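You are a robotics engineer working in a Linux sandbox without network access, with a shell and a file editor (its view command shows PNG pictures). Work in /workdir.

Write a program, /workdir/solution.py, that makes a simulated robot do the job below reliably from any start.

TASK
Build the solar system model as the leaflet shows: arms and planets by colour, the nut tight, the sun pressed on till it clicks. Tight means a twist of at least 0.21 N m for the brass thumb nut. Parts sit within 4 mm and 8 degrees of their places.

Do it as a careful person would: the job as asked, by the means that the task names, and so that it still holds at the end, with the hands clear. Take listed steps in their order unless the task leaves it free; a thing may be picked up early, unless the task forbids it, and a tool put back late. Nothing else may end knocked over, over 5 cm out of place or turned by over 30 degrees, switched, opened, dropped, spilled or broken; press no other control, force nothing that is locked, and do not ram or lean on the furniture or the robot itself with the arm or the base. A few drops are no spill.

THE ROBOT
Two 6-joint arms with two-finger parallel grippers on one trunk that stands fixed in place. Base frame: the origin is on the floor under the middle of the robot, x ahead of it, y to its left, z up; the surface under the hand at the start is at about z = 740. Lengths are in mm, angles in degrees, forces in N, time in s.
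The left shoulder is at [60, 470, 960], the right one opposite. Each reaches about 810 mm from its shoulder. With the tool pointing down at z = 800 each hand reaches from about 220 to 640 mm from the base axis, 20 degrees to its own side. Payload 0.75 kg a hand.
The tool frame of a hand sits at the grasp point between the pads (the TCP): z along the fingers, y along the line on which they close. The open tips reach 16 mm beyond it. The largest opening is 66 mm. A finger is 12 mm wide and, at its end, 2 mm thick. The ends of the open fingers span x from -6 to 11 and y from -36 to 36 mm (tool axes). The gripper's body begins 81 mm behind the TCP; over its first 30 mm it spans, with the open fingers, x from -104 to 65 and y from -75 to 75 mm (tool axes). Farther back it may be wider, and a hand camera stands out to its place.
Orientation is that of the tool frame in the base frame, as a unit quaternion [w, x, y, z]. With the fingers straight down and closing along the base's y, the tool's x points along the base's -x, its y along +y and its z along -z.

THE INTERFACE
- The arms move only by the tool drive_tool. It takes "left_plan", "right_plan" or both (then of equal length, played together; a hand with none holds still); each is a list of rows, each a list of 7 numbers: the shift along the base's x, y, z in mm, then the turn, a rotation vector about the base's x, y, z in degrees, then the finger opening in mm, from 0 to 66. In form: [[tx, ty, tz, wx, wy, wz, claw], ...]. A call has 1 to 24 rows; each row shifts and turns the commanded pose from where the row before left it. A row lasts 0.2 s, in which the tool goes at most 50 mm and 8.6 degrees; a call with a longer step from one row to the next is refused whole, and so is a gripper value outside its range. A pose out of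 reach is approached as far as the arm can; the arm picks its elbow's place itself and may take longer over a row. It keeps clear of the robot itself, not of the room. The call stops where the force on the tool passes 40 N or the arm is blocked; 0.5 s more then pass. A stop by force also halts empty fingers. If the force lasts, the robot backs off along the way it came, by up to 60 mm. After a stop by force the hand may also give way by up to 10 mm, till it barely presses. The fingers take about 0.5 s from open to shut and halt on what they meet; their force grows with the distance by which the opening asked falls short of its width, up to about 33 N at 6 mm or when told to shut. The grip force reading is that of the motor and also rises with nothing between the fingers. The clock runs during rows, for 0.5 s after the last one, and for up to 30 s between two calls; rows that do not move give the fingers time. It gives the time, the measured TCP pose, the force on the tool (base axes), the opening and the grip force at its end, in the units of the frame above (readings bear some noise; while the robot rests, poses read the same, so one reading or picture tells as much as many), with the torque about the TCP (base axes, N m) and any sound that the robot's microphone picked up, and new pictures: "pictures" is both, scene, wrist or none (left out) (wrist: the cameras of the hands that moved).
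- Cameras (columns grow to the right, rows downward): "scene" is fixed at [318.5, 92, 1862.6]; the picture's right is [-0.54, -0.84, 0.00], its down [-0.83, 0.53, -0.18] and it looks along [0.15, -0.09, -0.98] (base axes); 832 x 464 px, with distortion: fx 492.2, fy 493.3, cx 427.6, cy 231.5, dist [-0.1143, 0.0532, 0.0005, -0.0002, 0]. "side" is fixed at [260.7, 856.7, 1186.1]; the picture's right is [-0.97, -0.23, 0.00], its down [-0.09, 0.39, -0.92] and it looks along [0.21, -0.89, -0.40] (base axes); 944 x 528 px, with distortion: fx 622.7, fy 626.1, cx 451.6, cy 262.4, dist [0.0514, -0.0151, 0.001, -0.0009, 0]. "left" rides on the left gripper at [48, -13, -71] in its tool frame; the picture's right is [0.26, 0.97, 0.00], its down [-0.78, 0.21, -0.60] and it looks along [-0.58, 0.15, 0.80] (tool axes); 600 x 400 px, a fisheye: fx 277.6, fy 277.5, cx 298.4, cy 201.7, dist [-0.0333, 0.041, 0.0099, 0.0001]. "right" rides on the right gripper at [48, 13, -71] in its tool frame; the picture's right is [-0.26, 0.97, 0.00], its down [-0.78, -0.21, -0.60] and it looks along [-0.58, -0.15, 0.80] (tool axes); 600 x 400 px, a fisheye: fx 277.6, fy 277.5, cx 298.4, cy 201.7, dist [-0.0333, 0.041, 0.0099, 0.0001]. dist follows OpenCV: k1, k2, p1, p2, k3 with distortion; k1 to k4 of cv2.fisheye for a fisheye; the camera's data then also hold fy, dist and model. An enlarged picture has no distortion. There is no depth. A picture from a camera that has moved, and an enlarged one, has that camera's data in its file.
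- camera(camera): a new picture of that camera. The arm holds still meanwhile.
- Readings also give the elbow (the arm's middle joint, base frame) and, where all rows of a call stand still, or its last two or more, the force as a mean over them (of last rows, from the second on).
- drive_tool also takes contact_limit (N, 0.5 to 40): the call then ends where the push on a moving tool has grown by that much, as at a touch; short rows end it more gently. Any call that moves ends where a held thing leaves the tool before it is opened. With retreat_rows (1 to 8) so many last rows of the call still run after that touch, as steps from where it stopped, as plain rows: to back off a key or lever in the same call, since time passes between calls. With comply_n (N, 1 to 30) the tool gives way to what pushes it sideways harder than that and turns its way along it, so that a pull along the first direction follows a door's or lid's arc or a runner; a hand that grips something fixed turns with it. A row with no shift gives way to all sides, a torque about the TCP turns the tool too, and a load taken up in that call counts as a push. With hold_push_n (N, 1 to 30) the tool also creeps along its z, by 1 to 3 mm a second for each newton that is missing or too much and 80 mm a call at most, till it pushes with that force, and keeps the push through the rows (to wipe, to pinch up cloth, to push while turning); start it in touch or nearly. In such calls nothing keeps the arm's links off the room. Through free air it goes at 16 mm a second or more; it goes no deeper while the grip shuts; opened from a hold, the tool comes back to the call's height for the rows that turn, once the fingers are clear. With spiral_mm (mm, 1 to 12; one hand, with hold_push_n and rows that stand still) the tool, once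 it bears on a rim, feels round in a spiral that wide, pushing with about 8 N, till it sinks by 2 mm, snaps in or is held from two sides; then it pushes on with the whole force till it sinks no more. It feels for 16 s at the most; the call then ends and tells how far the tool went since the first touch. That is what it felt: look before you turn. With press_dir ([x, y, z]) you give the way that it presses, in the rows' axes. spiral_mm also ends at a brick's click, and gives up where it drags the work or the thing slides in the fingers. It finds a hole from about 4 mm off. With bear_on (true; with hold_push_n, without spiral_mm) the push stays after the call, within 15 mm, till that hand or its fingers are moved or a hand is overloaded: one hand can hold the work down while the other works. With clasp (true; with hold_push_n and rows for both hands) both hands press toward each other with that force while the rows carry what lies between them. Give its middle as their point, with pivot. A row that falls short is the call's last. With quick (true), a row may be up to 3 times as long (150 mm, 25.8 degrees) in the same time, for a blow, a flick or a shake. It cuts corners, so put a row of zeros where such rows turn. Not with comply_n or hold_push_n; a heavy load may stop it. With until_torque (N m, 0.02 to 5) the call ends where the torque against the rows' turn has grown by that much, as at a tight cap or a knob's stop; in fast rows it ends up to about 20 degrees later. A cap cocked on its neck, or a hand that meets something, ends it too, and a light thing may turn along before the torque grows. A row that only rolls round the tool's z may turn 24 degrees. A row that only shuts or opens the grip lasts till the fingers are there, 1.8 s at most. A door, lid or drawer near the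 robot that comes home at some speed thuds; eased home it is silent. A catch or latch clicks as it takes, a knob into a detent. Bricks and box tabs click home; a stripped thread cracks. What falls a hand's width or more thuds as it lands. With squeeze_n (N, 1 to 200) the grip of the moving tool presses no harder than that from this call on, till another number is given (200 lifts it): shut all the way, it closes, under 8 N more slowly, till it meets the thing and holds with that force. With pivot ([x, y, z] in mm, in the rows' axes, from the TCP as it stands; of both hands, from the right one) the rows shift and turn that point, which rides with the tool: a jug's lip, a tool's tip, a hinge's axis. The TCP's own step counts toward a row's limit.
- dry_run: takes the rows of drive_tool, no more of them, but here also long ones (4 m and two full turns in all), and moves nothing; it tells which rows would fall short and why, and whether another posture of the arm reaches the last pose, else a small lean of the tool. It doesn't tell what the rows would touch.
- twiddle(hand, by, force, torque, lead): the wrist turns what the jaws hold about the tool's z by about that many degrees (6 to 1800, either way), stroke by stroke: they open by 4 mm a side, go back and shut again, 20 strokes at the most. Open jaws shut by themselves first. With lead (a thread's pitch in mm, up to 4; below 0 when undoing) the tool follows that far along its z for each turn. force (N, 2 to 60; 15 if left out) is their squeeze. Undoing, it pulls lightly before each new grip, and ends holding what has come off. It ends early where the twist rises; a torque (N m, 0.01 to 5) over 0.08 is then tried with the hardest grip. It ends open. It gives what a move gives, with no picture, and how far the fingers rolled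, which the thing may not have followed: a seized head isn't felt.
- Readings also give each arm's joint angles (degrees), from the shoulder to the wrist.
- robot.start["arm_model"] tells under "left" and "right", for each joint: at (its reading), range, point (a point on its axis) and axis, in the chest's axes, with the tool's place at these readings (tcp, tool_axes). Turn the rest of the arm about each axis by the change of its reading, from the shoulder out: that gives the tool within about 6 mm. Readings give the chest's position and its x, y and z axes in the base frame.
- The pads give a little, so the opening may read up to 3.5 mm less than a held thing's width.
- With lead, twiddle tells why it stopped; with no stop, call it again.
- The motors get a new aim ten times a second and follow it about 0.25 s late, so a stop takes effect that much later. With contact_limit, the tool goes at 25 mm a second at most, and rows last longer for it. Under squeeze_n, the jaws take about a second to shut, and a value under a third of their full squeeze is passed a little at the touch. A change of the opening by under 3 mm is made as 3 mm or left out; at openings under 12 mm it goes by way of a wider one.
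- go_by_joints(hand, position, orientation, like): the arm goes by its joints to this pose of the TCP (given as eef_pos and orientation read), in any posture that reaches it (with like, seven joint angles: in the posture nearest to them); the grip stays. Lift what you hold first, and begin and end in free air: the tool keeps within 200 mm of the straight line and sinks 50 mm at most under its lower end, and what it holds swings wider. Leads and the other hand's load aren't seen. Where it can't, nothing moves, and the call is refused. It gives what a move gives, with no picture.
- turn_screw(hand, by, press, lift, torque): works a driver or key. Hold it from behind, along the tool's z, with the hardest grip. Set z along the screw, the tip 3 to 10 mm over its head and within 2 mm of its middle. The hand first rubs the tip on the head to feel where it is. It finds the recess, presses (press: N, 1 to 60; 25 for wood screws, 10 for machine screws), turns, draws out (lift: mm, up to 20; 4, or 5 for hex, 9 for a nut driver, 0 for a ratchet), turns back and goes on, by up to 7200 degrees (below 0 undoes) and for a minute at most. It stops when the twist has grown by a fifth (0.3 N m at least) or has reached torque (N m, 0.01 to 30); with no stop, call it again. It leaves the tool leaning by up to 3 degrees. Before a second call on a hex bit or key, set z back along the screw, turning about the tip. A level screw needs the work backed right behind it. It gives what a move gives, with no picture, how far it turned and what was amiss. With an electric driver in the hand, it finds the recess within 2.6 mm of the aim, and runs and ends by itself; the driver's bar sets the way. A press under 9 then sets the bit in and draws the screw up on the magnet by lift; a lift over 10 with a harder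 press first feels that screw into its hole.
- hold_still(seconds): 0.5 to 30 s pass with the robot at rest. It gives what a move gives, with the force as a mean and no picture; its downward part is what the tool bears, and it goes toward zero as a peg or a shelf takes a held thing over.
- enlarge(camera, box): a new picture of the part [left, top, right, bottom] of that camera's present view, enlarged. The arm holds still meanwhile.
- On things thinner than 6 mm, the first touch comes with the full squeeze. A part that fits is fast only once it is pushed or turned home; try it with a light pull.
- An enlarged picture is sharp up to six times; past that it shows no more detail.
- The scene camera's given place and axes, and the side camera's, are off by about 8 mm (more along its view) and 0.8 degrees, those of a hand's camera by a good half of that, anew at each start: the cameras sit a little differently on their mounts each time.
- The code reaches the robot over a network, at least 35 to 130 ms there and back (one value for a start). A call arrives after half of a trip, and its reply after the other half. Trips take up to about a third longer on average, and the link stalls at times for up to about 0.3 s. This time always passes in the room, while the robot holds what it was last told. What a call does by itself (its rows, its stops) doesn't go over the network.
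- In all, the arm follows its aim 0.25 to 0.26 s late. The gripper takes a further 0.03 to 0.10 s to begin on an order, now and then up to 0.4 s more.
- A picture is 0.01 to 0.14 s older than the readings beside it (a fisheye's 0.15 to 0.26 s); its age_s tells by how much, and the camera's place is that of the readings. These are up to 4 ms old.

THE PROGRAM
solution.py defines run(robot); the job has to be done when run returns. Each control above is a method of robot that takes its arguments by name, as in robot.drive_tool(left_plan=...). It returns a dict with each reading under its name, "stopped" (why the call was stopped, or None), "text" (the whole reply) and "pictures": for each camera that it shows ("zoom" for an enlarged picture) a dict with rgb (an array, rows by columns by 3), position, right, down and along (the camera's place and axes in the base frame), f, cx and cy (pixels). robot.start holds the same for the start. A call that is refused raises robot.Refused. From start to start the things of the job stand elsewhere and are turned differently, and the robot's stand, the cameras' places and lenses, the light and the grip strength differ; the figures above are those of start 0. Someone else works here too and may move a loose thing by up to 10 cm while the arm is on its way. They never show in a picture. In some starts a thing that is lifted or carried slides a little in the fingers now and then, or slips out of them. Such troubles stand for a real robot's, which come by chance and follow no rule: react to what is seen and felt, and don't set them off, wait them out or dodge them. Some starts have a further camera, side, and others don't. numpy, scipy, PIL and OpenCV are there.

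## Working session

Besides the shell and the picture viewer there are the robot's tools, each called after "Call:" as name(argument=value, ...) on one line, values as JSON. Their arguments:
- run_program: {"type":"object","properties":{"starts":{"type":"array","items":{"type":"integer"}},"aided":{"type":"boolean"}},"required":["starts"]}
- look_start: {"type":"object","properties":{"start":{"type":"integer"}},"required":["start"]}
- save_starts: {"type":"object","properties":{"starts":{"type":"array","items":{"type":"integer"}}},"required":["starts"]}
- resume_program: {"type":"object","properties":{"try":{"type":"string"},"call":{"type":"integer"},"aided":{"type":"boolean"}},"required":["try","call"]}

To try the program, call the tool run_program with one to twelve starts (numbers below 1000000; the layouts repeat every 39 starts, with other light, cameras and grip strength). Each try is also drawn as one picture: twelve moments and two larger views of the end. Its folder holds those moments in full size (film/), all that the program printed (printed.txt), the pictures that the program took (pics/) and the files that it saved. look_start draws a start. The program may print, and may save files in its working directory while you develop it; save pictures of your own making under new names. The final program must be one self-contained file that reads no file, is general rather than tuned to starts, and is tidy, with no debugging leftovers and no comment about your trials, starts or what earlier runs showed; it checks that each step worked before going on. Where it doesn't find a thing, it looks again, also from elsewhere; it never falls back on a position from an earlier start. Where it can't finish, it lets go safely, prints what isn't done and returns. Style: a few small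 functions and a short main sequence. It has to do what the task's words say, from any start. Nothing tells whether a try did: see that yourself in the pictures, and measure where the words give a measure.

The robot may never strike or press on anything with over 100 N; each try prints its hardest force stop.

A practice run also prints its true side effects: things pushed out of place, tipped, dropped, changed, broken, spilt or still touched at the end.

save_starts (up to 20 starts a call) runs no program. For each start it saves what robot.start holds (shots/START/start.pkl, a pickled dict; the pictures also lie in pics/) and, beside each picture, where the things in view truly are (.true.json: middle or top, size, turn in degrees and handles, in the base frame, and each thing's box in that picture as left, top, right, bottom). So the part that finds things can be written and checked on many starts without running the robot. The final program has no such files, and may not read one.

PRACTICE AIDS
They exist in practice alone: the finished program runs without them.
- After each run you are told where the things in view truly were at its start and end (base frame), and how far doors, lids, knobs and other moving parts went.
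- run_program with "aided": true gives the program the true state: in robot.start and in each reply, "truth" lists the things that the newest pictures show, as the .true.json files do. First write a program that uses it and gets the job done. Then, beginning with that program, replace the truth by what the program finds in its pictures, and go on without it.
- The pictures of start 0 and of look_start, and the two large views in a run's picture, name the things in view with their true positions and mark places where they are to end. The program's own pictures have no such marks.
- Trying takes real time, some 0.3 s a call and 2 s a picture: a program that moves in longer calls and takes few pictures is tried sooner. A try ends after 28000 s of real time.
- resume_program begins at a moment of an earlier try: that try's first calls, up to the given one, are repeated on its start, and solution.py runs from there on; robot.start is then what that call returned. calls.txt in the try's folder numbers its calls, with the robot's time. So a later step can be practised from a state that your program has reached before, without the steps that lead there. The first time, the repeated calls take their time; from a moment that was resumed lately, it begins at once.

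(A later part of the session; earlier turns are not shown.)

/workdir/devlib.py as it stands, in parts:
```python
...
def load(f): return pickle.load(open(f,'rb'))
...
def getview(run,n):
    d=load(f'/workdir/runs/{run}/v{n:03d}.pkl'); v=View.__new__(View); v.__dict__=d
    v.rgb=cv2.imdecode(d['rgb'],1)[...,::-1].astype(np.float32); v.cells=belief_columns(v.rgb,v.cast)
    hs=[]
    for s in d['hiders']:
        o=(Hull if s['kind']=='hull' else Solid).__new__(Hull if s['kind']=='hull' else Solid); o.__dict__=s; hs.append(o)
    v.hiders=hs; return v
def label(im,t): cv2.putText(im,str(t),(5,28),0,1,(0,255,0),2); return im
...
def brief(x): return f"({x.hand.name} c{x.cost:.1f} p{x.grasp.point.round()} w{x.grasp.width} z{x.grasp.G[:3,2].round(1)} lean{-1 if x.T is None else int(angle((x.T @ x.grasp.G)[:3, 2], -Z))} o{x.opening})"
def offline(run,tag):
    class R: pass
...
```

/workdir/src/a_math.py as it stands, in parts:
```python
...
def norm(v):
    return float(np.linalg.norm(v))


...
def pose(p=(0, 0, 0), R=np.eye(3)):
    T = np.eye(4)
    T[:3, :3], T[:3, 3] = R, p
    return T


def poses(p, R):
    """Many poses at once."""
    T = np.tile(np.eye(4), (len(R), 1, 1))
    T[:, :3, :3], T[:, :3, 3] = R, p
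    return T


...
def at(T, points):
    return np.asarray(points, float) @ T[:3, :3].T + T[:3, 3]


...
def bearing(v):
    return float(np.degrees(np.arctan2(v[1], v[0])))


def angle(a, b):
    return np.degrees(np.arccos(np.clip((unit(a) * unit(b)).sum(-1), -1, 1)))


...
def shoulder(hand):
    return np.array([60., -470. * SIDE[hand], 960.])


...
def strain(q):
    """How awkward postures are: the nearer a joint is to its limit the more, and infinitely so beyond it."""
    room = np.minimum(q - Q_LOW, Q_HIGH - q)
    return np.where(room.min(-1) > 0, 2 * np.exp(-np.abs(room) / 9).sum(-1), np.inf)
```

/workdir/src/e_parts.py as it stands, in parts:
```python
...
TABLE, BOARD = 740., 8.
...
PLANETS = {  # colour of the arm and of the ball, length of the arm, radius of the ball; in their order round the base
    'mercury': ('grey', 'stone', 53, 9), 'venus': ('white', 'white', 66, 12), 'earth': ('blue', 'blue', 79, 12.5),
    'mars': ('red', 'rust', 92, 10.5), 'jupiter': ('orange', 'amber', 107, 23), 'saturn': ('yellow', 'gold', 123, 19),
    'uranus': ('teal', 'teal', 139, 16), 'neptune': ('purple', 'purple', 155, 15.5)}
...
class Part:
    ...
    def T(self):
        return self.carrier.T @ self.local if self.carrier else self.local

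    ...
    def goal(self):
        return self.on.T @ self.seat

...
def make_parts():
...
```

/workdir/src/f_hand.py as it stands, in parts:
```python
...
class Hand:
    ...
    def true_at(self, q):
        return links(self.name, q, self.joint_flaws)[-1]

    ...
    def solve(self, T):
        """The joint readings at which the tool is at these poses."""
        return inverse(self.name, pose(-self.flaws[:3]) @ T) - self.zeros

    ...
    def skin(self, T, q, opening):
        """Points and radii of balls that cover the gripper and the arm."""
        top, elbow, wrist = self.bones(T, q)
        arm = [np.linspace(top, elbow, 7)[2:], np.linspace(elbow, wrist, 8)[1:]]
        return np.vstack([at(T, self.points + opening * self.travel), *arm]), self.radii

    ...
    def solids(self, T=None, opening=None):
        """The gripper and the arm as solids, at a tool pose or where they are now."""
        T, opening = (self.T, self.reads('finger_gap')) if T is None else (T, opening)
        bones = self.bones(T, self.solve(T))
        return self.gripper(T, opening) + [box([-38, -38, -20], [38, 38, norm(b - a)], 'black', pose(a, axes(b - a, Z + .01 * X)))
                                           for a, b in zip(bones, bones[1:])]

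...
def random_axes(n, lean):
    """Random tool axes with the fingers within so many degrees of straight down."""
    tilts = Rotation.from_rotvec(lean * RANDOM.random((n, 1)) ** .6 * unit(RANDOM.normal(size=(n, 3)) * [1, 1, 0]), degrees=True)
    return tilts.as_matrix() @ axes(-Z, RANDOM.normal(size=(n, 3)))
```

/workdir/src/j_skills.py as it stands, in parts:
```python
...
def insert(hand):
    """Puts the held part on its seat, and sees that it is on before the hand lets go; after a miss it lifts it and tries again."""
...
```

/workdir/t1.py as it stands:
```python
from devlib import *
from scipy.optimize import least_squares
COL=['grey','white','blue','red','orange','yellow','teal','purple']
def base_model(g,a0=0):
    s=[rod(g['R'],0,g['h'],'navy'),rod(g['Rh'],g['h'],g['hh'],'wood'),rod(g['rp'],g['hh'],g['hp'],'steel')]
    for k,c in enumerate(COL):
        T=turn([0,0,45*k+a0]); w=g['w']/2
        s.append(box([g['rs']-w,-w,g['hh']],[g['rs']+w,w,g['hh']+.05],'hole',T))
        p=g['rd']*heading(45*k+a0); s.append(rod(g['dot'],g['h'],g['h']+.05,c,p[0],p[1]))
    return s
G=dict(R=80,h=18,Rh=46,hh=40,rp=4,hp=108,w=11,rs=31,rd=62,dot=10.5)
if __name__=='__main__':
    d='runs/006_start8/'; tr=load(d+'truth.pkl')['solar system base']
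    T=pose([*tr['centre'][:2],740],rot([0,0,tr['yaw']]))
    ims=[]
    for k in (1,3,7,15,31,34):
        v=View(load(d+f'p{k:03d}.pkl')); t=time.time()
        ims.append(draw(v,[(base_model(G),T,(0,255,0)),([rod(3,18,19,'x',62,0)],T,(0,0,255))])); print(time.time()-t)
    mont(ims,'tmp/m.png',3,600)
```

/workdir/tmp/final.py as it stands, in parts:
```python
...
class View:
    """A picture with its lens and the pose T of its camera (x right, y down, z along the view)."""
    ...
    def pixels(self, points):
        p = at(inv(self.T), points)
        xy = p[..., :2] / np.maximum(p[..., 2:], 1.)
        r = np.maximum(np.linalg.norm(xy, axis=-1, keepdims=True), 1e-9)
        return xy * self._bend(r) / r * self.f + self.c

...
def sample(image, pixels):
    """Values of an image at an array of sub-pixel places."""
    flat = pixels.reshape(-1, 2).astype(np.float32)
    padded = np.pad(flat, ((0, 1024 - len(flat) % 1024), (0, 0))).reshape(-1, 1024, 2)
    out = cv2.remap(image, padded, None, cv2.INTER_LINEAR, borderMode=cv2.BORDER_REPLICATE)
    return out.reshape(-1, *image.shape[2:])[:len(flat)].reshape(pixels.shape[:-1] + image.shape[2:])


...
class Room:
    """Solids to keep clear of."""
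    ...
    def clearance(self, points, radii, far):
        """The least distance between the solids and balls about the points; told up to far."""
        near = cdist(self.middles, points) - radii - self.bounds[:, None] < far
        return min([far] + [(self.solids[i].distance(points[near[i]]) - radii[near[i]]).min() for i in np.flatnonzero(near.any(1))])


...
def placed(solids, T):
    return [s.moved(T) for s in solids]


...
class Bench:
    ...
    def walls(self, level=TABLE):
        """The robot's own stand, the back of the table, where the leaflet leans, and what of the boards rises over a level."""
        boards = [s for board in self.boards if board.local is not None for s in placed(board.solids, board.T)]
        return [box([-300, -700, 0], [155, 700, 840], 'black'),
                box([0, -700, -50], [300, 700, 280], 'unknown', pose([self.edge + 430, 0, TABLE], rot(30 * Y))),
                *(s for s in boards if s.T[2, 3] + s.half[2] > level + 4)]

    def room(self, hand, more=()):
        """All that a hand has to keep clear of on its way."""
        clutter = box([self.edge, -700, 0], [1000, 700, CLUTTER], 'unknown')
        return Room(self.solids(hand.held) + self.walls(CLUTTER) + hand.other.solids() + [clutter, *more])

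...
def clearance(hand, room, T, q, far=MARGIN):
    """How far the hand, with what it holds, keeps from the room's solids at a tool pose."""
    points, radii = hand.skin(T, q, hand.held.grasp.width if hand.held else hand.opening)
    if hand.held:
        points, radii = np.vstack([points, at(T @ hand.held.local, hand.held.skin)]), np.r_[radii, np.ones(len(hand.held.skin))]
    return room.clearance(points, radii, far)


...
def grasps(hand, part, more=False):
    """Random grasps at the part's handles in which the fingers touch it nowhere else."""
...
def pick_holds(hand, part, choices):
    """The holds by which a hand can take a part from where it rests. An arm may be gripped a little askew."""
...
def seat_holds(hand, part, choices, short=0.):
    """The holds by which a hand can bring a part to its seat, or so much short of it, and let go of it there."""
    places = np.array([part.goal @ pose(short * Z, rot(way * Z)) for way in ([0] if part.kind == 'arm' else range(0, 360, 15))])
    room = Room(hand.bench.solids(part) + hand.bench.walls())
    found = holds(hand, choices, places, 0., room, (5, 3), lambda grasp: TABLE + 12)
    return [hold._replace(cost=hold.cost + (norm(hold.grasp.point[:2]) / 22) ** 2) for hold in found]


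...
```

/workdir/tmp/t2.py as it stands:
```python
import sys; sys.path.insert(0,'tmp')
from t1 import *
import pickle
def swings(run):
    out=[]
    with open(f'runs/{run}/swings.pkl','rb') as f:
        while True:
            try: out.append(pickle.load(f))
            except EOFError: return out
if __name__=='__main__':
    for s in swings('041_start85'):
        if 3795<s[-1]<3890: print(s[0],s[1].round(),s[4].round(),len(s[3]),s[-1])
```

View /workdir/tmp/m.png

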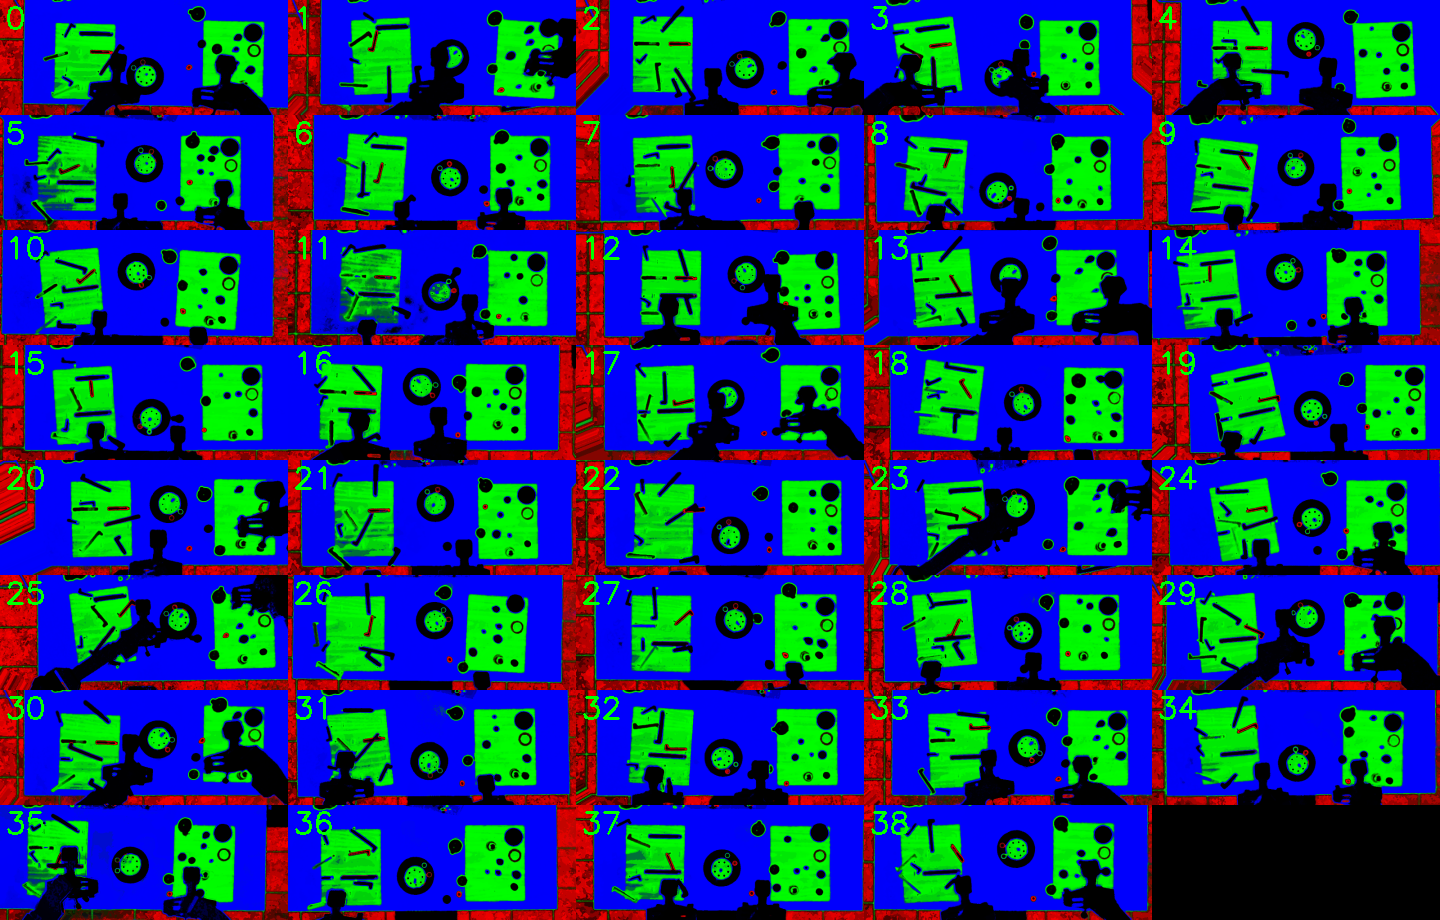

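```bash
cd /workdir && grep -h "TROUBLE\|PLAN \(mars\|earth\|venus\|mercury\) [0-9]" runs/041_start47/log.txt runs/041_start49/log.txt | cut -c1-200 | uniq -f4; cat src/a_math.py | sed -n 75,135p
```

```text
[2346 c674 t1484] TROUBLE the right fingers met something
[4599 c1210 t2538] TROUBLE the right hand has no free way
[4852 c1278 t2690] PLAN mars 614 1.01 (right c0.6 p[0. 0. 0.] w21.0 z[ 0. -0. -1.] lean2 o39.0) (right c0.5 p[0. 0. 0.] w21.0 z[ 0. -0. -1.] lean1 o31.0)
[4995 c1313 t2769] PLAN earth 617 1.08 (right c0.5 p[0. 0. 0.] w25.0 z[ 0.1 -0.2 -1. ] lean9 o43.0) (right c0.6 p[0. 0. 0.] w25.0 z[ 0.1 -0.2 -1. ] lean9 o35.0)
[5177 c1360 t2867] PLAN venus 629 1.52 (right c0.6 p[0. 0. 0.] w24 z[-0.3 -0.  -1. ] lean15 o42) (right c0.9 p[0. 0. 0.] w24 z[-0.3 -0.  -1. ] lean14 o34)
[5851 c1500 t3139] TROUBLE no hand can bring the mercury to its place
[1152 c320 t774] TROUBLE the base slipped out of the left hand
[1758 c503 t1099] TROUBLE the base is not where it was
[4217 c1152 t2386] TROUBLE the sun has shifted in the fingers
[4795 c1297 t2660] PLAN mars 605 1.18 (right c0.5 p[0. 0. 0.] w21.0 z[-0.1 -0.1 -1. ] lean8 o39.0) (right c0.7 p[0. 0. 0.] w21.0 z[-0.1 -0.1 -1. ] lean8 o31.0)
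[4958 c1336 t2744] PLAN earth 614 1.97 (right c0.9 p[0. 0. 0.] w25.0 z[ 0.3 -0.1 -0.9] lean20 o43.0) (right c1.2 p[0. 0. 0.] w25.0 z[ 0.3 -0.1 -0.9] lean20 o35.0)
[5210 c1377 t2834] TROUBLE no hand can bring the venus to its place
[5948 c1444 t3121] PLAN venus 1210 3.61 (right c1.0 p[0. 0. 0.] w24 z[ 0.3  0.1 -1. ] lean16 o42) (right c2.9 p[0. 0. 0.] w24 z[ 0.3  0.1 -1. ] lean16 o34)
[6166 c1489 t3236] PLAN mercury 617 1.91 (right c1.1 p[0. 0. 0.] w18 z[ 0.2 -0.  -1. ] lean14 o36) (right c1.3 p[0. 0. 0.] w18 z[ 0.2 -0.  -1. ] lean14 o28)
[7516 c1822 t3935] TROUBLE the right hand missed the ring
[7783 c1913 t4103] TROUBLE the left fingers met something
[7805 c1921 t4118] TROUBLE the right hand cannot get out of the way
def angle(a, b):
    return np.degrees(np.arccos(np.clip((unit(a) * unit(b)).sum(-1), -1, 1)))


def nudge(T, d):
    """T shifted by d[:3] and turned about its own origin by d[3:], both in the outer frame's axes."""
    return pose(T[:3, 3] + d[:3], rot(d[3:6]) @ T[:3, :3])


def gap_between(A, B):
    """The nudge that takes pose A to pose B."""
    return np.r_[B[:3, 3] - A[:3, 3], rotvec(B[:3, :3] @ A[:3, :3].T)]


# ---------------------------------------------------------------- kinematics
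SIDE = {'left': -1, 'right': 1}
UPPER, FORE, HAND, ELBOW_SET = 305.9, 300., 199.6, 11.31
Q_LOW = np.array([-120, -95, 22, -165, 10, -171.])
Q_HIGH = np.array([120, 68, 150, 165, 122, 171.])


def shoulder(hand):
    return np.array([60., -470. * SIDE[hand], 960.])


def links(hand, q, flaws=[np.eye(4)] * 6):
    """The frames of the six joints and of the tool; flaws shift and turn each joint out of its place."""
    s, T, frames = SIDE[hand], pose(shoulder(hand)), []
    turns = (s * q[0] * Z, (q[1] + ELBOW_SET) * Y, (q[2] - ELBOW_SET) * Y, s * q[3] * Z, q[4] * Y, s * q[5] * Z)
    for flaw, turned, length in zip(flaws, turns, (0, UPPER, FORE, 0, 0, HAND)):
        frames.append(T @ flaw @ turn(turned))
        T = frames[-1] @ pose(length * Z)
    return frames + [T]


def forward(hand, q):
    return links(hand, q)[-1]


def inverse(hand, T):
    """Joint angles for tool poses, with the elbow up and the wrist not flipped; the arm is stretched for those out of reach."""
    s = SIDE[hand]
    x, y, z = np.moveaxis(T[..., :3, 3] - HAND * T[..., :3, 2] - shoulder(hand), -1, 0)
    c = np.clip((x * x + y * y + z * z - UPPER ** 2 - FORE ** 2) / (2 * UPPER * FORE), -1, 1)
    swing, bend = np.arctan2(y, x), np.arccos(c)
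    lift = np.arctan2(np.hypot(x, y), z) - np.arctan2(FORE * np.sin(bend), UPPER + FORE * c)
    back = Rotation.from_euler('zy', -np.stack([swing, lift + bend], -1).reshape(-1, 2)).as_matrix()
    M = back.reshape(T[..., :3, :3].shape) @ T[..., :3, :3]
    q = [s * swing, lift, bend, s * np.arctan2(M[..., 1, 2], M[..., 0, 2]), np.arccos(np.clip(M[..., 2, 2], -1, 1)),
         s * np.arctan2(M[..., 2, 1], -M[..., 2, 0])]
    return np.degrees(np.stack(q, -1)) + [0, -ELBOW_SET, ELBOW_SET, 0, 0, 0]


def strain(q):
    """How awkward postures are: the nearer a joint is to its limit the more, and infinitely so beyond it."""
    room = np.minimum(q - Q_LOW, Q_HIGH - q)
    return np.where(room.min(-1) > 0, 2 * np.exp(-np.abs(room) / 9).sum(-1), np.inf)
```

```bash
cd /workdir && cat > tmp/t5.py <<'EOF'
from devlib import *
for run,tag,nm in (('041_start47','venus','mercury'),('041_start49','earth','venus')):
    b=offline(run,tag); p=b.parts[nm]; print(run,b.base.T[:3,3],bearing(b.base.T[:3,0]),p.centre,angle(p.T[:3,2],Z),p.goal[:3,3])
    ch=grasps(b.hands[0],p)
    for h in b.hands:
        print(h.name,'dist',norm((p.goal[:3,3]-shoulder(h.name))[:2]),norm((p.centre-shoulder(h.name))[:2]))
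        for what,hs in (('pick',pick_holds(h,p,ch)),('seat',seat_holds(h,p,ch))):
            for w in (12.2,2*PLANETS[nm][3]):
                ok=sorted([x for x in hs if x.cost<np.inf and x.grasp.width==w],key=lambda x:x.cost)
                print('  ',what,w,len(ok),[brief(x) for x in ok[:1]])
    # exhaustive for right
    h=b.hands[1]; R=random_axes(20000,60); tools=poses(p.goal[:3,3]-R@[1.2,0,6],R); q=h.solve(tools); s=strain(q); room=Room(b.solids(p)+b.walls())
    s2=strain(h.solve(pose(80*Z)@tools)); s3=strain(h.solve(tools@pose(-90*Z)))
    idx=np.argsort(s)[:3000]; idx=[i for i in idx if s[i]<np.inf]
    g=np.array([room.clearance(*h.skin(tools[i],q[i],2*PLANETS[nm][3]+6),8) for i in idx])
    for k in np.argsort(-g)[:6]: i=idx[k]; print('   gap',round(g[k],1),'lean',int(angle(R[i][:,2],-Z)),q[i].round(),s[i].round(1),s2[i].round(1),s3[i].round(1))
    print('  ok share',np.mean(g>.8),len(idx), np.mean([(g[k]>.8)&(s2[i]+s3[i]<np.inf) for k,i in enumerate(idx)]))
EOF
./py tmp/t5.py
```

```text
041_start47 [337.95 -11.2  740.  ] 54.2664075848211 [ 370.5  -432.26  774.86] 0.3174711935024007 [379.77  47.41 814.4 ]
left dist 529.9417075194756 954.1907731982969
   pick 12.2 0 []
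   pick 18 0 []
   seat 12.2 1 ['(left c4.6 p[  0.   0. -18.] w12.2 z[ 0.9  0.3 -0.3] lean71 o22.2)']
   seat 18 395 ['(left c0.5 p[0. 0. 0.] w18 z[-0.1 -0.1 -1. ] lean6 o28)']
right dist 608.2480427761508 312.78221699318283
   pick 12.2 0 []
   pick 18 342 ['(right c0.6 p[0. 0. 0.] w18 z[-0. -0. -1.] lean2 o36)']
   seat 12.2 0 []
   seat 18 0 []
   gap 2.5 lean 49 [44. 55. 61. 58. 58. 36.] 0.5 0.2 0.2
   gap 2.0 lean 55 [43. 55. 65. 69. 57. 36.] 0.5 0.2 0.2
   gap -2.5 lean 53 [44. 51. 71. 69. 50. 31.] 0.3 0.1 0.1
   gap -2.8 lean 52 [44. 51. 70. 68. 50. 31.] 0.3 0.2 0.1
   gap -2.9 lean 51 [44. 51. 69. 65. 50. 32.] 0.3 0.2 0.1
   gap -3.0 lean 55 [43. 52. 71. 73. 51. 34.] 0.4 0.2 0.1
  ok share 0.0006666666666666666 3000 0.0006666666666666666
041_start49 [396.26 -23.26 740.  ] 0.5749405230563824 [ 483.42 -252.75  778.39] 0.6628194253168 [456.86  36.33 817.4 ]
left dist 587.8540413490128 837.648877302905
   pick 12.2 0 []
   pick 24 0 []
   seat 12.2 0 []
   seat 24 414 ['(left c0.7 p[0. 0. 0.] w24 z[ 0.1 -0.2 -1. ] lean11 o34)']
right dist 643.3252649400118 475.90360626391606
   pick 12.2 0 []
   pick 24 344 ['(right c0.5 p[0. 0. 0.] w24 z[-0.  0. -1.] lean3 o42)']
   seat 12.2 0 []
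   seat 24 0 []
   gap 4.6 lean 44 [41. 57. 54. 48. 55. 47.] 0.7 0.4 0.2
   gap 4.5 lean 37 [43. 57. 50. 36. 56. 43.] 0.7 0.5 0.2
   gap 3.4 lean 44 [41. 55. 58. 48. 51. 44.] 0.5 0.3 0.1
   gap 3.2 lean 35 [43. 56. 50. 35. 56. 48.] 0.7 0.5 0.2
   gap 2.9 lean 52 [40. 54. 63. 61. 49. 41.] 0.5 0.2 0.1
   gap 2.7 lean 44 [42. 54. 59. 48. 49. 38.] 0.5 0.3 0.1
  ok share 0.005 3000 0.005
```

```bash
cd /workdir && cat > tmp/t6.py <<'EOF'
import re,glob,sys
sys.path.insert(0,'tmp')
from t1 import *
# each clear-away: the pose at let-go (from the first picture after it) against where it was then found
for r in sorted(glob.glob('runs/04[01]_*')):
    L=open(r+'/log.txt').read().split('\n'); last=None
    for i,l in enumerate(L):
        if ' gap ' in l: last=i
        if ('STATE' in l or 'dragged' in l or 'locate base' in l) : last=None if 'locate base' not in l else last
        m=re.search(r'locate (?!base)([a-z ]+) (\d) ([\d.]+) (\[.*\]) (\d+) ([\d.]+)',l)
        if m and last is not None and m[2]=='2':
            n=[int(x.split()[4]) for x in L[last:i] if ' pic ' in x][0]
            v=getview(r[5:],n); P=make_parts()[m[1]]; T=v.parts[m[1]]
            print(r[5:],m[1],'set',at(T,P.middle).round(),int(angle(T[:3,2],Z)),'found',m[3],m[4],m[5],'moved',m[6]); last=None
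EOF
./py tmp/t6.py | cut -c1-150
```

```text
040_start36 mars set [ 491. -480.  764.] 0 found 0.35 [ 492.  -479.9  764.7] 0 moved 1.23
040_start36 saturn set [ 602. -481.  760.] 67 found 0.22 [ 602.1 -483.9  760.2] 69 moved 2.93
040_start36 neptune set [ 393. -489.  769.] 0 found 0.73 [ 393.4 -488.7  769.9] 0 moved 1.14
040_start36 sun set [605. -90. 769.] 56 found 0.49 [619.8 -81.4 767.1] 93 moved 17.50
040_start36 neptune arm set [359.  55. 908.] 94 found 0.66 [332.8 118.7 745. ] 89 moved 48.88
040_start39 neptune set [231.  49. 852.] 1 found 0.56 [491.5 480.  770.2] 0 moved 3.19
040_start40 earth arm set [613. 490. 744.] 89 found 0.49 [612.6 490.6 743.7] 88 moved 1.05
040_start42 mars set [ 472. -499.  764.] 0 found 0.39 [ 472.3 -498.7  764.9] 0 moved 0.75
040_start46 mars set [ 498. -572.  765.] 0 found 0.33 [ 498.4 -571.8  764.6] 0 moved 0.44
040_start51 neptune set [496. 451. 770.] 1 found 0.54 [496.9 451.  769.7] 0 moved 0.75
040_start51 neptune arm set [625. 449. 758.] 0 found 0.69 [625.4 447.4 750.6] 6 moved 8.04
040_start55 mars set [ 510. -500.  764.] 0 found 0.37 [ 510.4 -499.9  765.1] 0 moved 0.73
040_start55 neptune set [ 400. -492.  769.] 0 found 0.71 [ 399.  -492.6  769.8] 0 moved 1.05
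040_start55 sun set [ 629. -500.  766.] 57 found 0.53 [ 629.7 -497.9  765.7] 61 moved 2.44
040_start59 mars set [ 503. -288.  765.] 0 found 0.24 [ 503.6 -286.8  765.4] 0 moved 1.67
040_start9 saturn set [ 431. -530.  773.] 0 found 0.28 [ 430.6 -529.7  773.9] 0 moved 0.79
040_start9 neptune set [ 542. -538.  770.] 0 found 0.74 [ 543.  -537.7  769.9] 0 moved 0.68
040_start9 uranus arm set [560.  78. 763.] 2 found 0.74 [560.2  77.6 752.4] 6 moved 10.20
041_start43 mars set [ 499. -581.  765.] 0 found 0.36 [ 500.  -580.4  764.6] 0 moved 0.93
041_start43 saturn set [ 588. -568.  773.] 0 found 0.13 [ 587.7 -567.2  772.2] 41 moved 0.99
041_start44 mercury set [ 516. -488.  748.] 81 found 0.27 [ 515.3 -487.1  747.9] 84 moved 0.92
041_start44 mars set [ 415. -499.  765.] 0 found 0.34 [ 415.3 -498.6  764.9] 0 moved 0.88
041_start44 saturn set [426. 571. 760.] 67 found 0.25 [426.5 573.1 759.8] 59 moved 2.37
041_start44 neptune set [ 614. -501.  770.] 0 found 0.66 [ 611.8 -502.2  769.9] 0 moved 2.77
041_start45 earth arm set [472. 481. 751.] 86 found 0.56 [475.1 481.1 743.2] 89 moved 7.97
041_start47 neptune set [ 482. -563.  770.] 0 found 0.66 [ 482.1 -564.7  770.6] 0 moved 1.84
041_start47 uranus arm set [571.  81. 760.] 0 found 0.69 [570.4  81.1 752. ] 6 moved 7.70
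041_start49 mars set [ 487. -500.  764.] 0 found 0.33 [ 487.3 -499.7  764.5] 0 moved 0.48
041_start49 saturn set [ 599. -510.  759.] 67 found 0.27 [ 601.4 -506.3  759.4] 63 moved 4.68
041_start49 neptune set [ 390. -490.  769.] 0 found 0.68 [ 391.6 -491.3  769.2] 0 moved 2.48
041_start49 earth arm set [397.  50. 812.] 0 found 0.72 [395.   41.9 782.7] 3 moved 8.35
041_start49 ring set [ 512. -360.  764.] 0 found 0.33 [ 495.1 -357.   762.6] 23 moved 17.11
041_start50 saturn set [ 490. -578.  773.] 0 found 0.16 [ 489.8 -577.6  772.4] 33 moved 1.30
041_start50 neptune set [ 600. -580.  755.] 73 found 0.64 [ 601.2 -579.8  753.7] 71 moved 1.42
041_start52 mars set [ 439. -540.  764.] 0 found 0.31 [ 438.3 -540.1  764.2] 0 moved 0.88
041_start52 saturn set [388. 512. 759.] 67 found 0.30 [387.7 513.5 759.1] 63 moved 1.62
041_start52 neptune set [ 577. -540.  768.] 0 found 0.66 [ 577.1 -540.1  769. ] 0 moved 1.14
041_start52 neptune arm set [559.  79. 761.] 0 found 0.58 [572.8  93.1 745.6] 90 moved 25.25
041_start52 venus set [446.  36. 851.] 0 found 0.19 [440.8 -46.3 761.2] 99 moved 99.27
041_start75 mars set [ 528. -510.  763.] 0 found 0.31 [ 524.7 -508.8  764.5] 0 moved 3.85
041_start75 saturn set [ 430. -498.  773.] 0 found 0.15 [ 430.  -497.2  772. ] 33 moved 1.04
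041_start75 neptune set [ 631. -508.  774.] 0 found 0.00 [ 633.1 -507.3  773.9] 10 moved 2.36
041_start80 venus arm set [ 403. -143.  813.] 0 found 0.43 [ 529.5 -178.6  752.4] 19 moved 55.69
041_start81 mars set [ 524. -493.  765.] 0 found 0.39 [ 523.3 -492.2  765.3] 0 moved 0.70
041_start85 mars set [ 492. -567.  764.] 0 found 0.31 [ 491.4 -567.7  763.9] 0 moved 1.14
```

```bash
cd /workdir && W=200 ./lv 041_start52 2735 2830 '  arm|arm venus arm' ; cat > tmp/t7.py <<'EOF'
import sys; sys.path.insert(0,'tmp')
from t2 import *
b=offline('041_start52','venus_picked'); p=b.parts['venus']; 
for s in swings('041_start52'):
    if 2775<s[-1]<2815:
        h=b.hands[s[0]=='right']; T=h.true_at(s[4]); 
        pts,rad=h.skin(T,s[4],34)
        g={n:Room(placed(x.solids,x.T)).clearance(pts,rad,30) for n,x in b.parts.items() if x is not p}
        n=min(g,key=g.get)
        print(s[0],s[-1],s[1].round(1),'aim',s[3][-1].round(1),'got',s[4].round(1),(T[:3,3]-p.goal[:3,3]).round(1),int(angle(T[:3,2],-Z)),n,round(g[n],1),round(g['sun'],1))
print(b.base.T[:3,3],p.goal[:3,3])
EOF
./py tmp/t7.py
```

```text
2740 pic 272 right
2740 pic 273 left
2740 stem venus 4.01 4.01 2.43
2740 handover look [-0.4 -0.2 1 -5.5 2.2 -2.3]
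2745 close in [-0.4 1.4 1.4 0.1 -0.4 0.1]
2749 gap 22.20 24 [0.5 -1.5 -1.3 -0.6 0.2 -0.5]
2753 ONWARD 1.20 (right c3.2 p[0 0 0.] w24 z[-0.2 0 -1 ] lean14 o34)
2787 pic 274 right
2787 pic 275 left
2787 support 0.60 [0.4 0.1 -0.5 0 -0.2 0.2]
2787 stem venus 3.67 3.67 0.76
2787 measure 0.06 [-0.7 0.8 -1.3 0.1 4.9 -0.1] [-4.4 -0.3 32.8] 2
2794 hover 0.77 [0.1 -0.1 0.2]
2796 entry [0.4 -1.5 -8.5]
2797 pushed [0.8 -0.9 -0.6]
2797 pic 276 right
2797 pic 277 left
2797 support 0.52 [0.2 0 -0.9 -0.2 -0.3 0 ]
2797 stem venus 3.47 3.47 1.46
2797 measure 0.08 [-0.1 0.1 0.1 -0.1 0.4 0 ] [0.1 0.1 0 ] 2
2803 REPLY drive_tool stopped in row 3 (right hand): the force on the tool passed its limit at 40 N (the readings are from after the stop)
2803 pic 278 left
2803 pic 279 right
2803 support 0.13 [4.4 1.6 -0.5 0 -0.1 -7.1]
2803 TROUBLE the venus arm is not where it was
2811 REPLY drive_tool stopped in row 3 (right hand): the force on the tool passed its limit at 40 N (the readings are from after the stop)
2817 pic 280 right
2817 locate base 0.50 [2.6 -18 0 0 0 -14.9]
2823 pic 281 left
2827 pic 282 left
2827 stem venus 2.57 0.12 172.71
2827 locate venus 2 0.19 [440.8 -46.3 761.2] 99 99.27
right 2777.3 [  74.4   30.5   96.5 -104.9   28.8  -95.1] aim [52.2 58.1 27.6  1.2 78.6 47.3] got [51.7 66.1 12.   2.5 88.6 47.5] [-0.3 -1.7 78.3] 12 sun 27.6 27.6
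right 2778.6 [51.7 66.1 12.   2.5 88.6 47.5] aim [52.3 57.8 36.4  1.1 70.5 46.9] got [52.4 58.8 35.2  1.1 70.9 46.7] [-1.9  0.7 33.9] 14 sun 4.9 4.9
right 2779.8 [52.4 58.8 35.2  1.1 70.9 46.7] aim [52.4 58.8 34.3  0.6 72.3 47.4] got [52.4 58.4 35.   0.8 72.4 47.6] [-3.4 -2.7 38.2] 13 sun 3.8 3.8
left 2786.7 [ -2.6 -35.9 120.1   0.6  93.5  17.6] aim [ 75.5  27.8  98.6 -60.1  61.9  41.6] got [ 75.2  28.2  99.5 -59.6  61.5  40.7] [-125.9   38.2   67.8] 51 base 30 30
right 2789.0 [52.4 58.3 34.5  0.8 72.6 47.6] aim [53.7 54.3 46.1 -3.7 61.2 49.1] got [53.7 53.9 46.6 -3.5 60.5 48.9] [-2.5 -0.5 27.8] 17 sun -0.6 -0.6
right 2790.0 [53.7 53.9 46.6 -3.5 60.5 48.9] aim [53.7 54.2 46.6 -4.  60.5 49.3] got [53.6 53.8 47.3 -4.3 60.3 49.6] [-0.9 -4.3 24.8] 17 sun 0.1 0.1
right 2791.0 [53.6 53.8 47.3 -4.3 60.3 49.6] aim [53.6 53.8 47.3 -3.8 60.1 49.4] got [53.6 53.8 47.5 -4.1 59.6 49.7] [-0.6 -2.7 24.3] 18 sun -0.1 -0.1
right 2792.0 [53.6 53.8 47.5 -4.1 59.6 49.7] aim [53.6 53.8 47.5 -3.8 59.6 49.1] got [53.6 53.8 47.8 -3.6 59.3 48.9] [-2.  -2.1 22.7] 18 sun -0.9 -0.9
right 2793.1 [53.6 53.8 47.8 -3.6 59.3 48.9] aim [53.6 53.6 47.8 -3.6 59.3 48.9] got [53.5 53.8 47.8 -3.6 59.4 48.9] [-1.3 -3.  22.6] 17 sun -0.2 -0.2
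right 2794.1 [53.5 53.8 47.8 -3.6 59.4 48.9] aim [53.5 53.6 47.8 -3.6 59.4 49.2] got [53.5 53.7 47.8 -3.5 59.4 49. ] [-1.5 -2.6 23.7] 18 sun -0.4 -0.4
right 2795.7 [53.5 53.7 47.8 -3.5 59.4 49. ] aim [53.5 54.1 48.3 -3.5 58.6 49. ] got [53.5 53.8 49.5 -3.7 57.4 49.4] [-1.8 -3.8 14.2] 18 sun -4.5 -4.5
right 2801.5 [53.5 54.2 50.7 -3.8 55.8 49.6] aim [53.5 51.4 52.8 -3.8 56.5 49.6] got [53.  52.9 53.  -4.1 56.6 49.5] [ -3.4 -16.9   3.5] 16 sun -9.2 -9.2
right 2802.9 [53.  52.9 53.  -4.1 56.6 49.5] aim [53.6 48.2 54.9 -3.9 57.6 49.7] got [52.5 52.5 53.4 -4.3 57.8 49.4] [ -1.6 -24.6   4.2] 15 sun -12.2 -12.2
left 2806.2 [ 75.1  28.3  99.3 -59.6  61.5  40.7] aim [ 77.   26.8  99.3 -58.2  63.5  40.1] got [ 77.   26.5  99.2 -58.   63.7  39.8] [-139.4   35.5   81.6] 51 base 30 30
left 2807.2 [ 77.   26.5  99.2 -58.   63.7  39.8] aim [ 79.3  25.1  99.1 -56.6  65.9  39.3] got [ 79.6  24.9  98.7 -56.6  66.2  38.9] [-158.1   30.1   96.1] 51 base 30 30
right 2809.8 [52.5 52.5 53.3 -4.4 57.8 49.4] aim [52.6 50.  54.7 -4.4 58.9 49.4] got [52.1 51.6 54.6 -4.5 59.1 49.3] [ -2.6 -34.1   5.6] 13 sun -18.0 -18.0
right 2811.1 [52.1 51.6 54.6 -4.5 59.1 49.3] aim [52.6 47.1 56.  -4.4 60.5 49.6] got [51.4 51.2 54.8 -4.6 59.8 49.1] [  2.  -40.8   8.1] 13 sun -19.2 -19.2
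[383.   -18.59 740.  ] [447.6   36.65 817.4 ]
```

```bash
cd /workdir && cat > tmp/t4.py <<'EOF'
from devlib import *
import json
ims=[]
for r in ('041_start75','041_start47','041_start80','041_start43','041_start50','040_start9'):
    f=sorted(glob.glob(f'runs/{r}/pics/*_scene.png'))[-1]
    d=json.load(open(f[:-4]+'.json')); d['rgb']=cv2.imread(f)[...,::-1]; v=View(d); e=load(f'runs/{r}/state_survey.pkl')['edge']+104*('80' in r)
    y, x = np.meshgrid(np.arange(750., -750, -2), e+np.arange(700., -100,-2))
    px=v.pixels(np.stack([x, y, 0 * x + TABLE], -1)); im=sample(d['rgb'],px)[...,::-1].astype(np.uint8).copy()
    for k in (450,550): im[(700-k)//2,::6]=(0,255,0)
    im[::6,55]=im[::6,-55]=(0,255,0)
    ims.append(label(im,r[4:]))
cv2.imwrite('tmp/m.png',np.vstack([np.hstack(ims[i:i+2]) for i in range(0,6,2)]))
EOF
./py tmp/t4.py; sed -n '/^class Room/,/^def /p' src/*.py | head -30
```

```text
class Room:
    """Solids to keep clear of."""

    def __init__(self, solids):
        self.solids = [s for s in solids if s.half[2] > .2]
        self.middles = np.array([s.T[:3, 3] for s in self.solids])
        self.bounds = np.array([norm(s.half) for s in self.solids])

    def clearance(self, points, radii, far):
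        """The least distance between the solids and balls about the points; told up to far."""
        near = cdist(self.middles, points) - radii - self.bounds[:, None] < far
        return min([far] + [(self.solids[i].distance(points[near[i]]) - radii[near[i]]).min() for i in np.flatnonzero(near.any(1))])


def box(low, high, colour, T=np.eye(4)):
```

View /workdir/tmp/m.png

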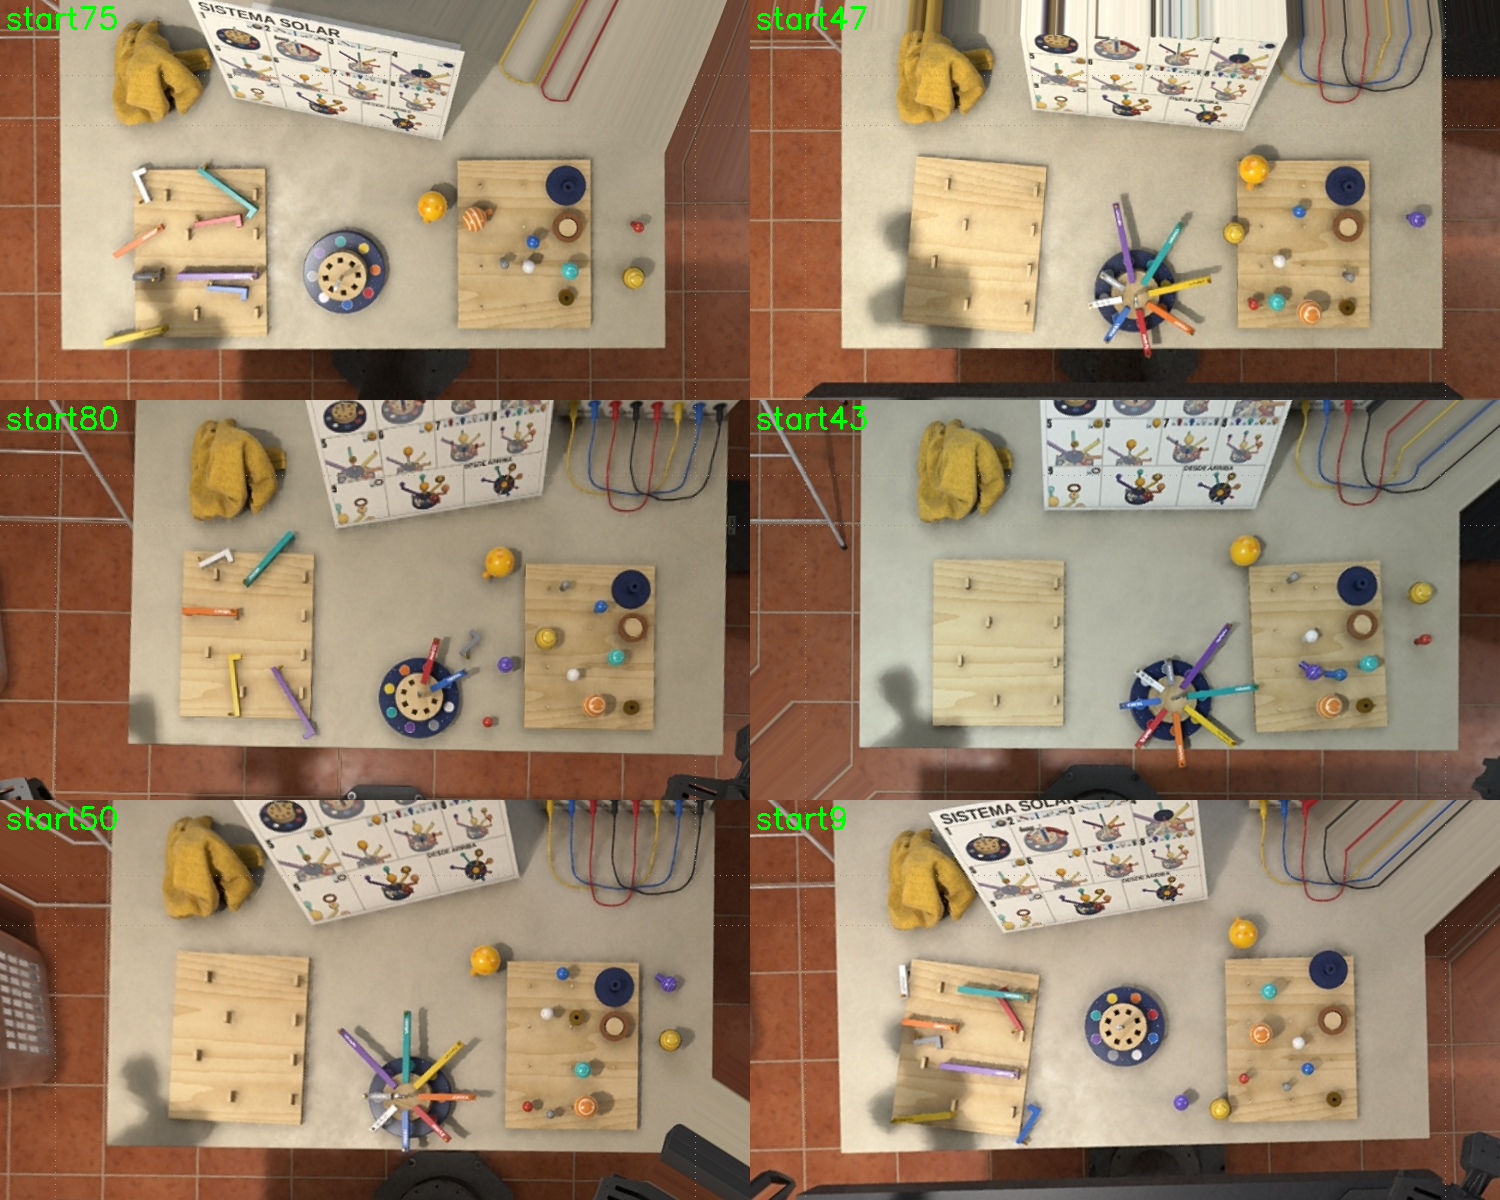

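```bash
cd /workdir && grep -n -B2 "locate \(venus\|mercury\) arm" runs/041_start80/log.txt | sed -n 1,48p | grep -v "^--" | cut -c1-110 | awk '{$1="";$2="";print}' | tr '\n' ';' | cut -c1-1800; cat src/c_fit.py
```

```text
  t561] pic 86 left;  t566] pic 87 left;  t566] locate venus arm 2 0.24 [527.5 334.5 755. ] 90 2.67;  t576] pic 88 left;  t576] locate venus arm 3 0.16 [527.6 334.5 754.6] 90 0.47;  t585] pic 89 left;  t585] locate venus arm 4 0.16 [527.6 334.5 754.6] 89 0.10;  t604] pic 91 left;  t610] pic 92 left;  t610] locate venus arm 2 0.22 [527.5 334.4 754.8] 89 3.00;  t618] pic 93 left;  t618] locate venus arm 3 0.19 [527.5 334.5 754.8] 90 0.14;  t627] pic 94 left;  t627] locate venus arm 4 0.18 [517.6 343. 754.9] 89 13.07;  t633] pic 95 left;  t638] pic 96 left;  t638] locate mercury arm 2 0.51 [522.9 338.3 754.8] 89 2.03;  t1052] pic 134 left;  t1057] pic 135 left;  t1057] locate venus arm 2 0.24 [527.6 334.8 755.8] 91 12.91;  t1063] pic 136 left;  t1063] locate venus arm 3 0.23 [527.4 334.6 755. ] 89 0.87;  t1072] pic 137 left;  t1072] locate venus arm 4 0.22 [527.4 334.3 755. ] 89 0.37;  t1412] pic 176 right;  t1419] pic 177 right;  t1419] locate venus arm 2 0.43 [ 529.5 -178.6 752.4] 19 55.69;  t1443] pic 180 right;  t1448] pic 181 right;  t1448] locate venus arm 2 0.20 [ 540.5 -183.3 754.7] 19 12.19;  t1454] pic 182 right;  t1454] locate venus arm 3 0.24 [ 540.2 -182.8 755.1] 19 0.66;  t1460] pic 183 right;  t1460] locate venus arm 4 0.21 [ 540.3 -182.8 754.9] 19 0.27;  t1752] pic 219 right;  t1760] pic 220 right;  t1760] locate venus arm 2 0.32 [ 525.2 -186. 739.9] 89 63.62;  t1766] pic 221 right;  t1766] locate venus arm 3 0.18 [ 522.8 -186.5 745.3] 89 5.97;  t1774] pic 222 right;  t1774] locate venus arm 4 0.15 [ 523.1 -186.5 745. ] 90 0.39;  t1785]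 pic 224 left;


# ---------------------------------------------------------------- fitting a part to its edges
def edge_score(near, far, a, b):
    """How well the colour cells on the two sides of a place speak for an edge between the paints a and b."""
    a, b = a[:, None], b[:, None]
    contrast = np.maximum(BELIEF[a, near] - BELIEF[a, far], BELIEF[b, far] - BELIEF[b, near])
    crease = np.where(a == UNKNOWN, .6, np.minimum(BELIEF[a, near], BELIEF[a, far]))
    return np.clip(.15 + np.where(a == b, .75 * crease, 1.5 * contrast), .1, 1)


def scan(view, uv, n, a, b, reach):
    """Along each normal, the offsets and strengths of the three likeliest places of its edge."""
    s = np.arange(-reach - 3, reach + 4.)
    line = uv[:, None] + s[:, None] * n[:, None]
    side = (n @ [[0, 1], [-1, 0]])[:, None]
    c = sum(sample(view.rgb, line + k * side) for k in (-1.5, 0, 1.5)) / 3
    step = np.linalg.norm(c[:, 2:] - c[:, :-2], axis=2)
    before, here, after = step[:, 1:-3], step[:, 2:-2], step[:, 3:-1]
    offset = s[3:-3] + np.clip((before - after) / np.minimum(2 * (before - 2 * here + after), -1e-6), -.5, .5)
    strength = here ** 2 / (here ** 2 + (5 + .05 * c[:, 3:-3].mean(2)) ** 2) * ((here >= before) & (here > after))
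    cells = view.cell(line)
    strength = strength * edge_score(cells[:, :-6], cells[:, 6:], a, b) * view.inside(line[:, 3:-3])
    best = np.argsort(-strength, axis=1)[:, :3]
    return np.take_along_axis(offset, best, 1), np.take_along_axis(strength, best, 1)


def slide(view, solids, T, hiders, reach):
    """T shifted across the line of sight to where the outline matches best, within reach (mm)."""
    P, uv, n, a, b = outline(view, solids, T, hiders, 12.)
    if len(P) < 8:
        return T, 0.
    middle = at(T, P.mean(0))
    distance = norm(middle - view.T[:3, 3])
    radius = reach * view.f[0] / distance
    step = max(2., radius / 16)
    g = np.arange(-int(radius / step), int(radius / step) + 1) * step
    shifts = np.array([(u, v) for u in g for v in g if np.hypot(u, v) <= radius])
    image = cv2.GaussianBlur(view.rgb, (0, 0), step / 2)
    places = uv[:, None] + shifts
    near, far = (sample(image, places + s * step * n[:, None]) for s in (-1, 1))
    d = np.linalg.norm(far - near, axis=2)
    score = d / (d + 10 + .1 * (near + far).mean(2)) * edge_score(*(view.cell(places + s * step * n[:, None]) for s in (-1, 1)), a, b) * view.inside(places)
    score = score.mean(0) * (1 - .15 * (shifts ** 2).sum(1) / radius ** 2)
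    ray = view.rays(view.pixels(middle) + shifts[score.argmax()])
    return pose(T[:3, 3] + view.T[:3, 3] + distance * ray - middle, T[:3, :3]), float(score.max())


def matches(view, solids, T, hiders, reach):
    """A part's edges near pose T in a view: the offsets and strengths of the picture's edges beside them,
    and how each moves with a nudge of the pose and with a shift of the picture."""
    P, uv, n, a, b = outline(view, solids, T, hiders)
    moves = [((view.pixels(at(nudge(T, d), P)) - uv) * n).sum(1) / .01 for d in .01 * np.eye(6)]
    return (*scan(view, uv, n, a, b, reach), np.column_stack(moves), n)


def fit(views, solids, T, prior, hiders=(), reaches=(10, 7, 4, 3), about=None):
    """The pose near T that lays a part's outline on the edges in the views, each of which may be off by its slack.
    prior is the covariance of the pose about T. Returns the pose, its covariance, the share of the outline found,
    and the views as shifted."""
    about, size = T if about is None else about, 6 + 2 * len(views)
    slack = [view.slack * view.f[0] / norm(view.T[:3, 3] - T[:3, 3]) for view in views]
    stiffness = np.linalg.inv(block_diag(prior, np.diag(np.repeat(slack, 2) ** 2)))
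    shift = np.zeros((len(views), 2))
    for reach in reaches:
        seen = [matches(view.shifted(s), solids, T, hiders, reach) for view, s in zip(views, shift)]
        offset, strength, moves = (np.vstack([m[i] for m in seen]) for i in range(3))
        J, step = np.hstack([moves, block_diag(*[m[3] for m in seen])]), np.zeros(size)
        pull = stiffness @ np.r_[gap_between(T, about), -shift.ravel()]
        for sigma in np.maximum(reach / np.array([1.5, 2, 2, 3, 3, 4, 4]), 1):
            w = strength * np.exp(-.5 * ((offset - (J @ step)[:, None]) / sigma) ** 2)
            w /= (w.sum(1, keepdims=True) + .12) * (sigma ** 2 + 5)
            H = stiffness + (J.T * w.sum(1)) @ J
            step = np.linalg.solve(H, pull + J.T @ (w * offset).sum(1))
        T, shift = nudge(T, step), shift + step[6:].reshape(-1, 2)
    found = (strength * np.exp(-.5 * ((offset - (J @ step)[:, None]) / 1.5) ** 2)).max(1)
    return T, np.linalg.inv(H)[:6, :6], found.sum() / (len(found) + 3), [v.shifted(s) for v, s in zip(views, shift)]


def spread(mm, degrees):
    return np.diag(np.r_[np.broadcast_to(mm, 3), np.broadcast_to(degrees, 3)] ** 2.)
```

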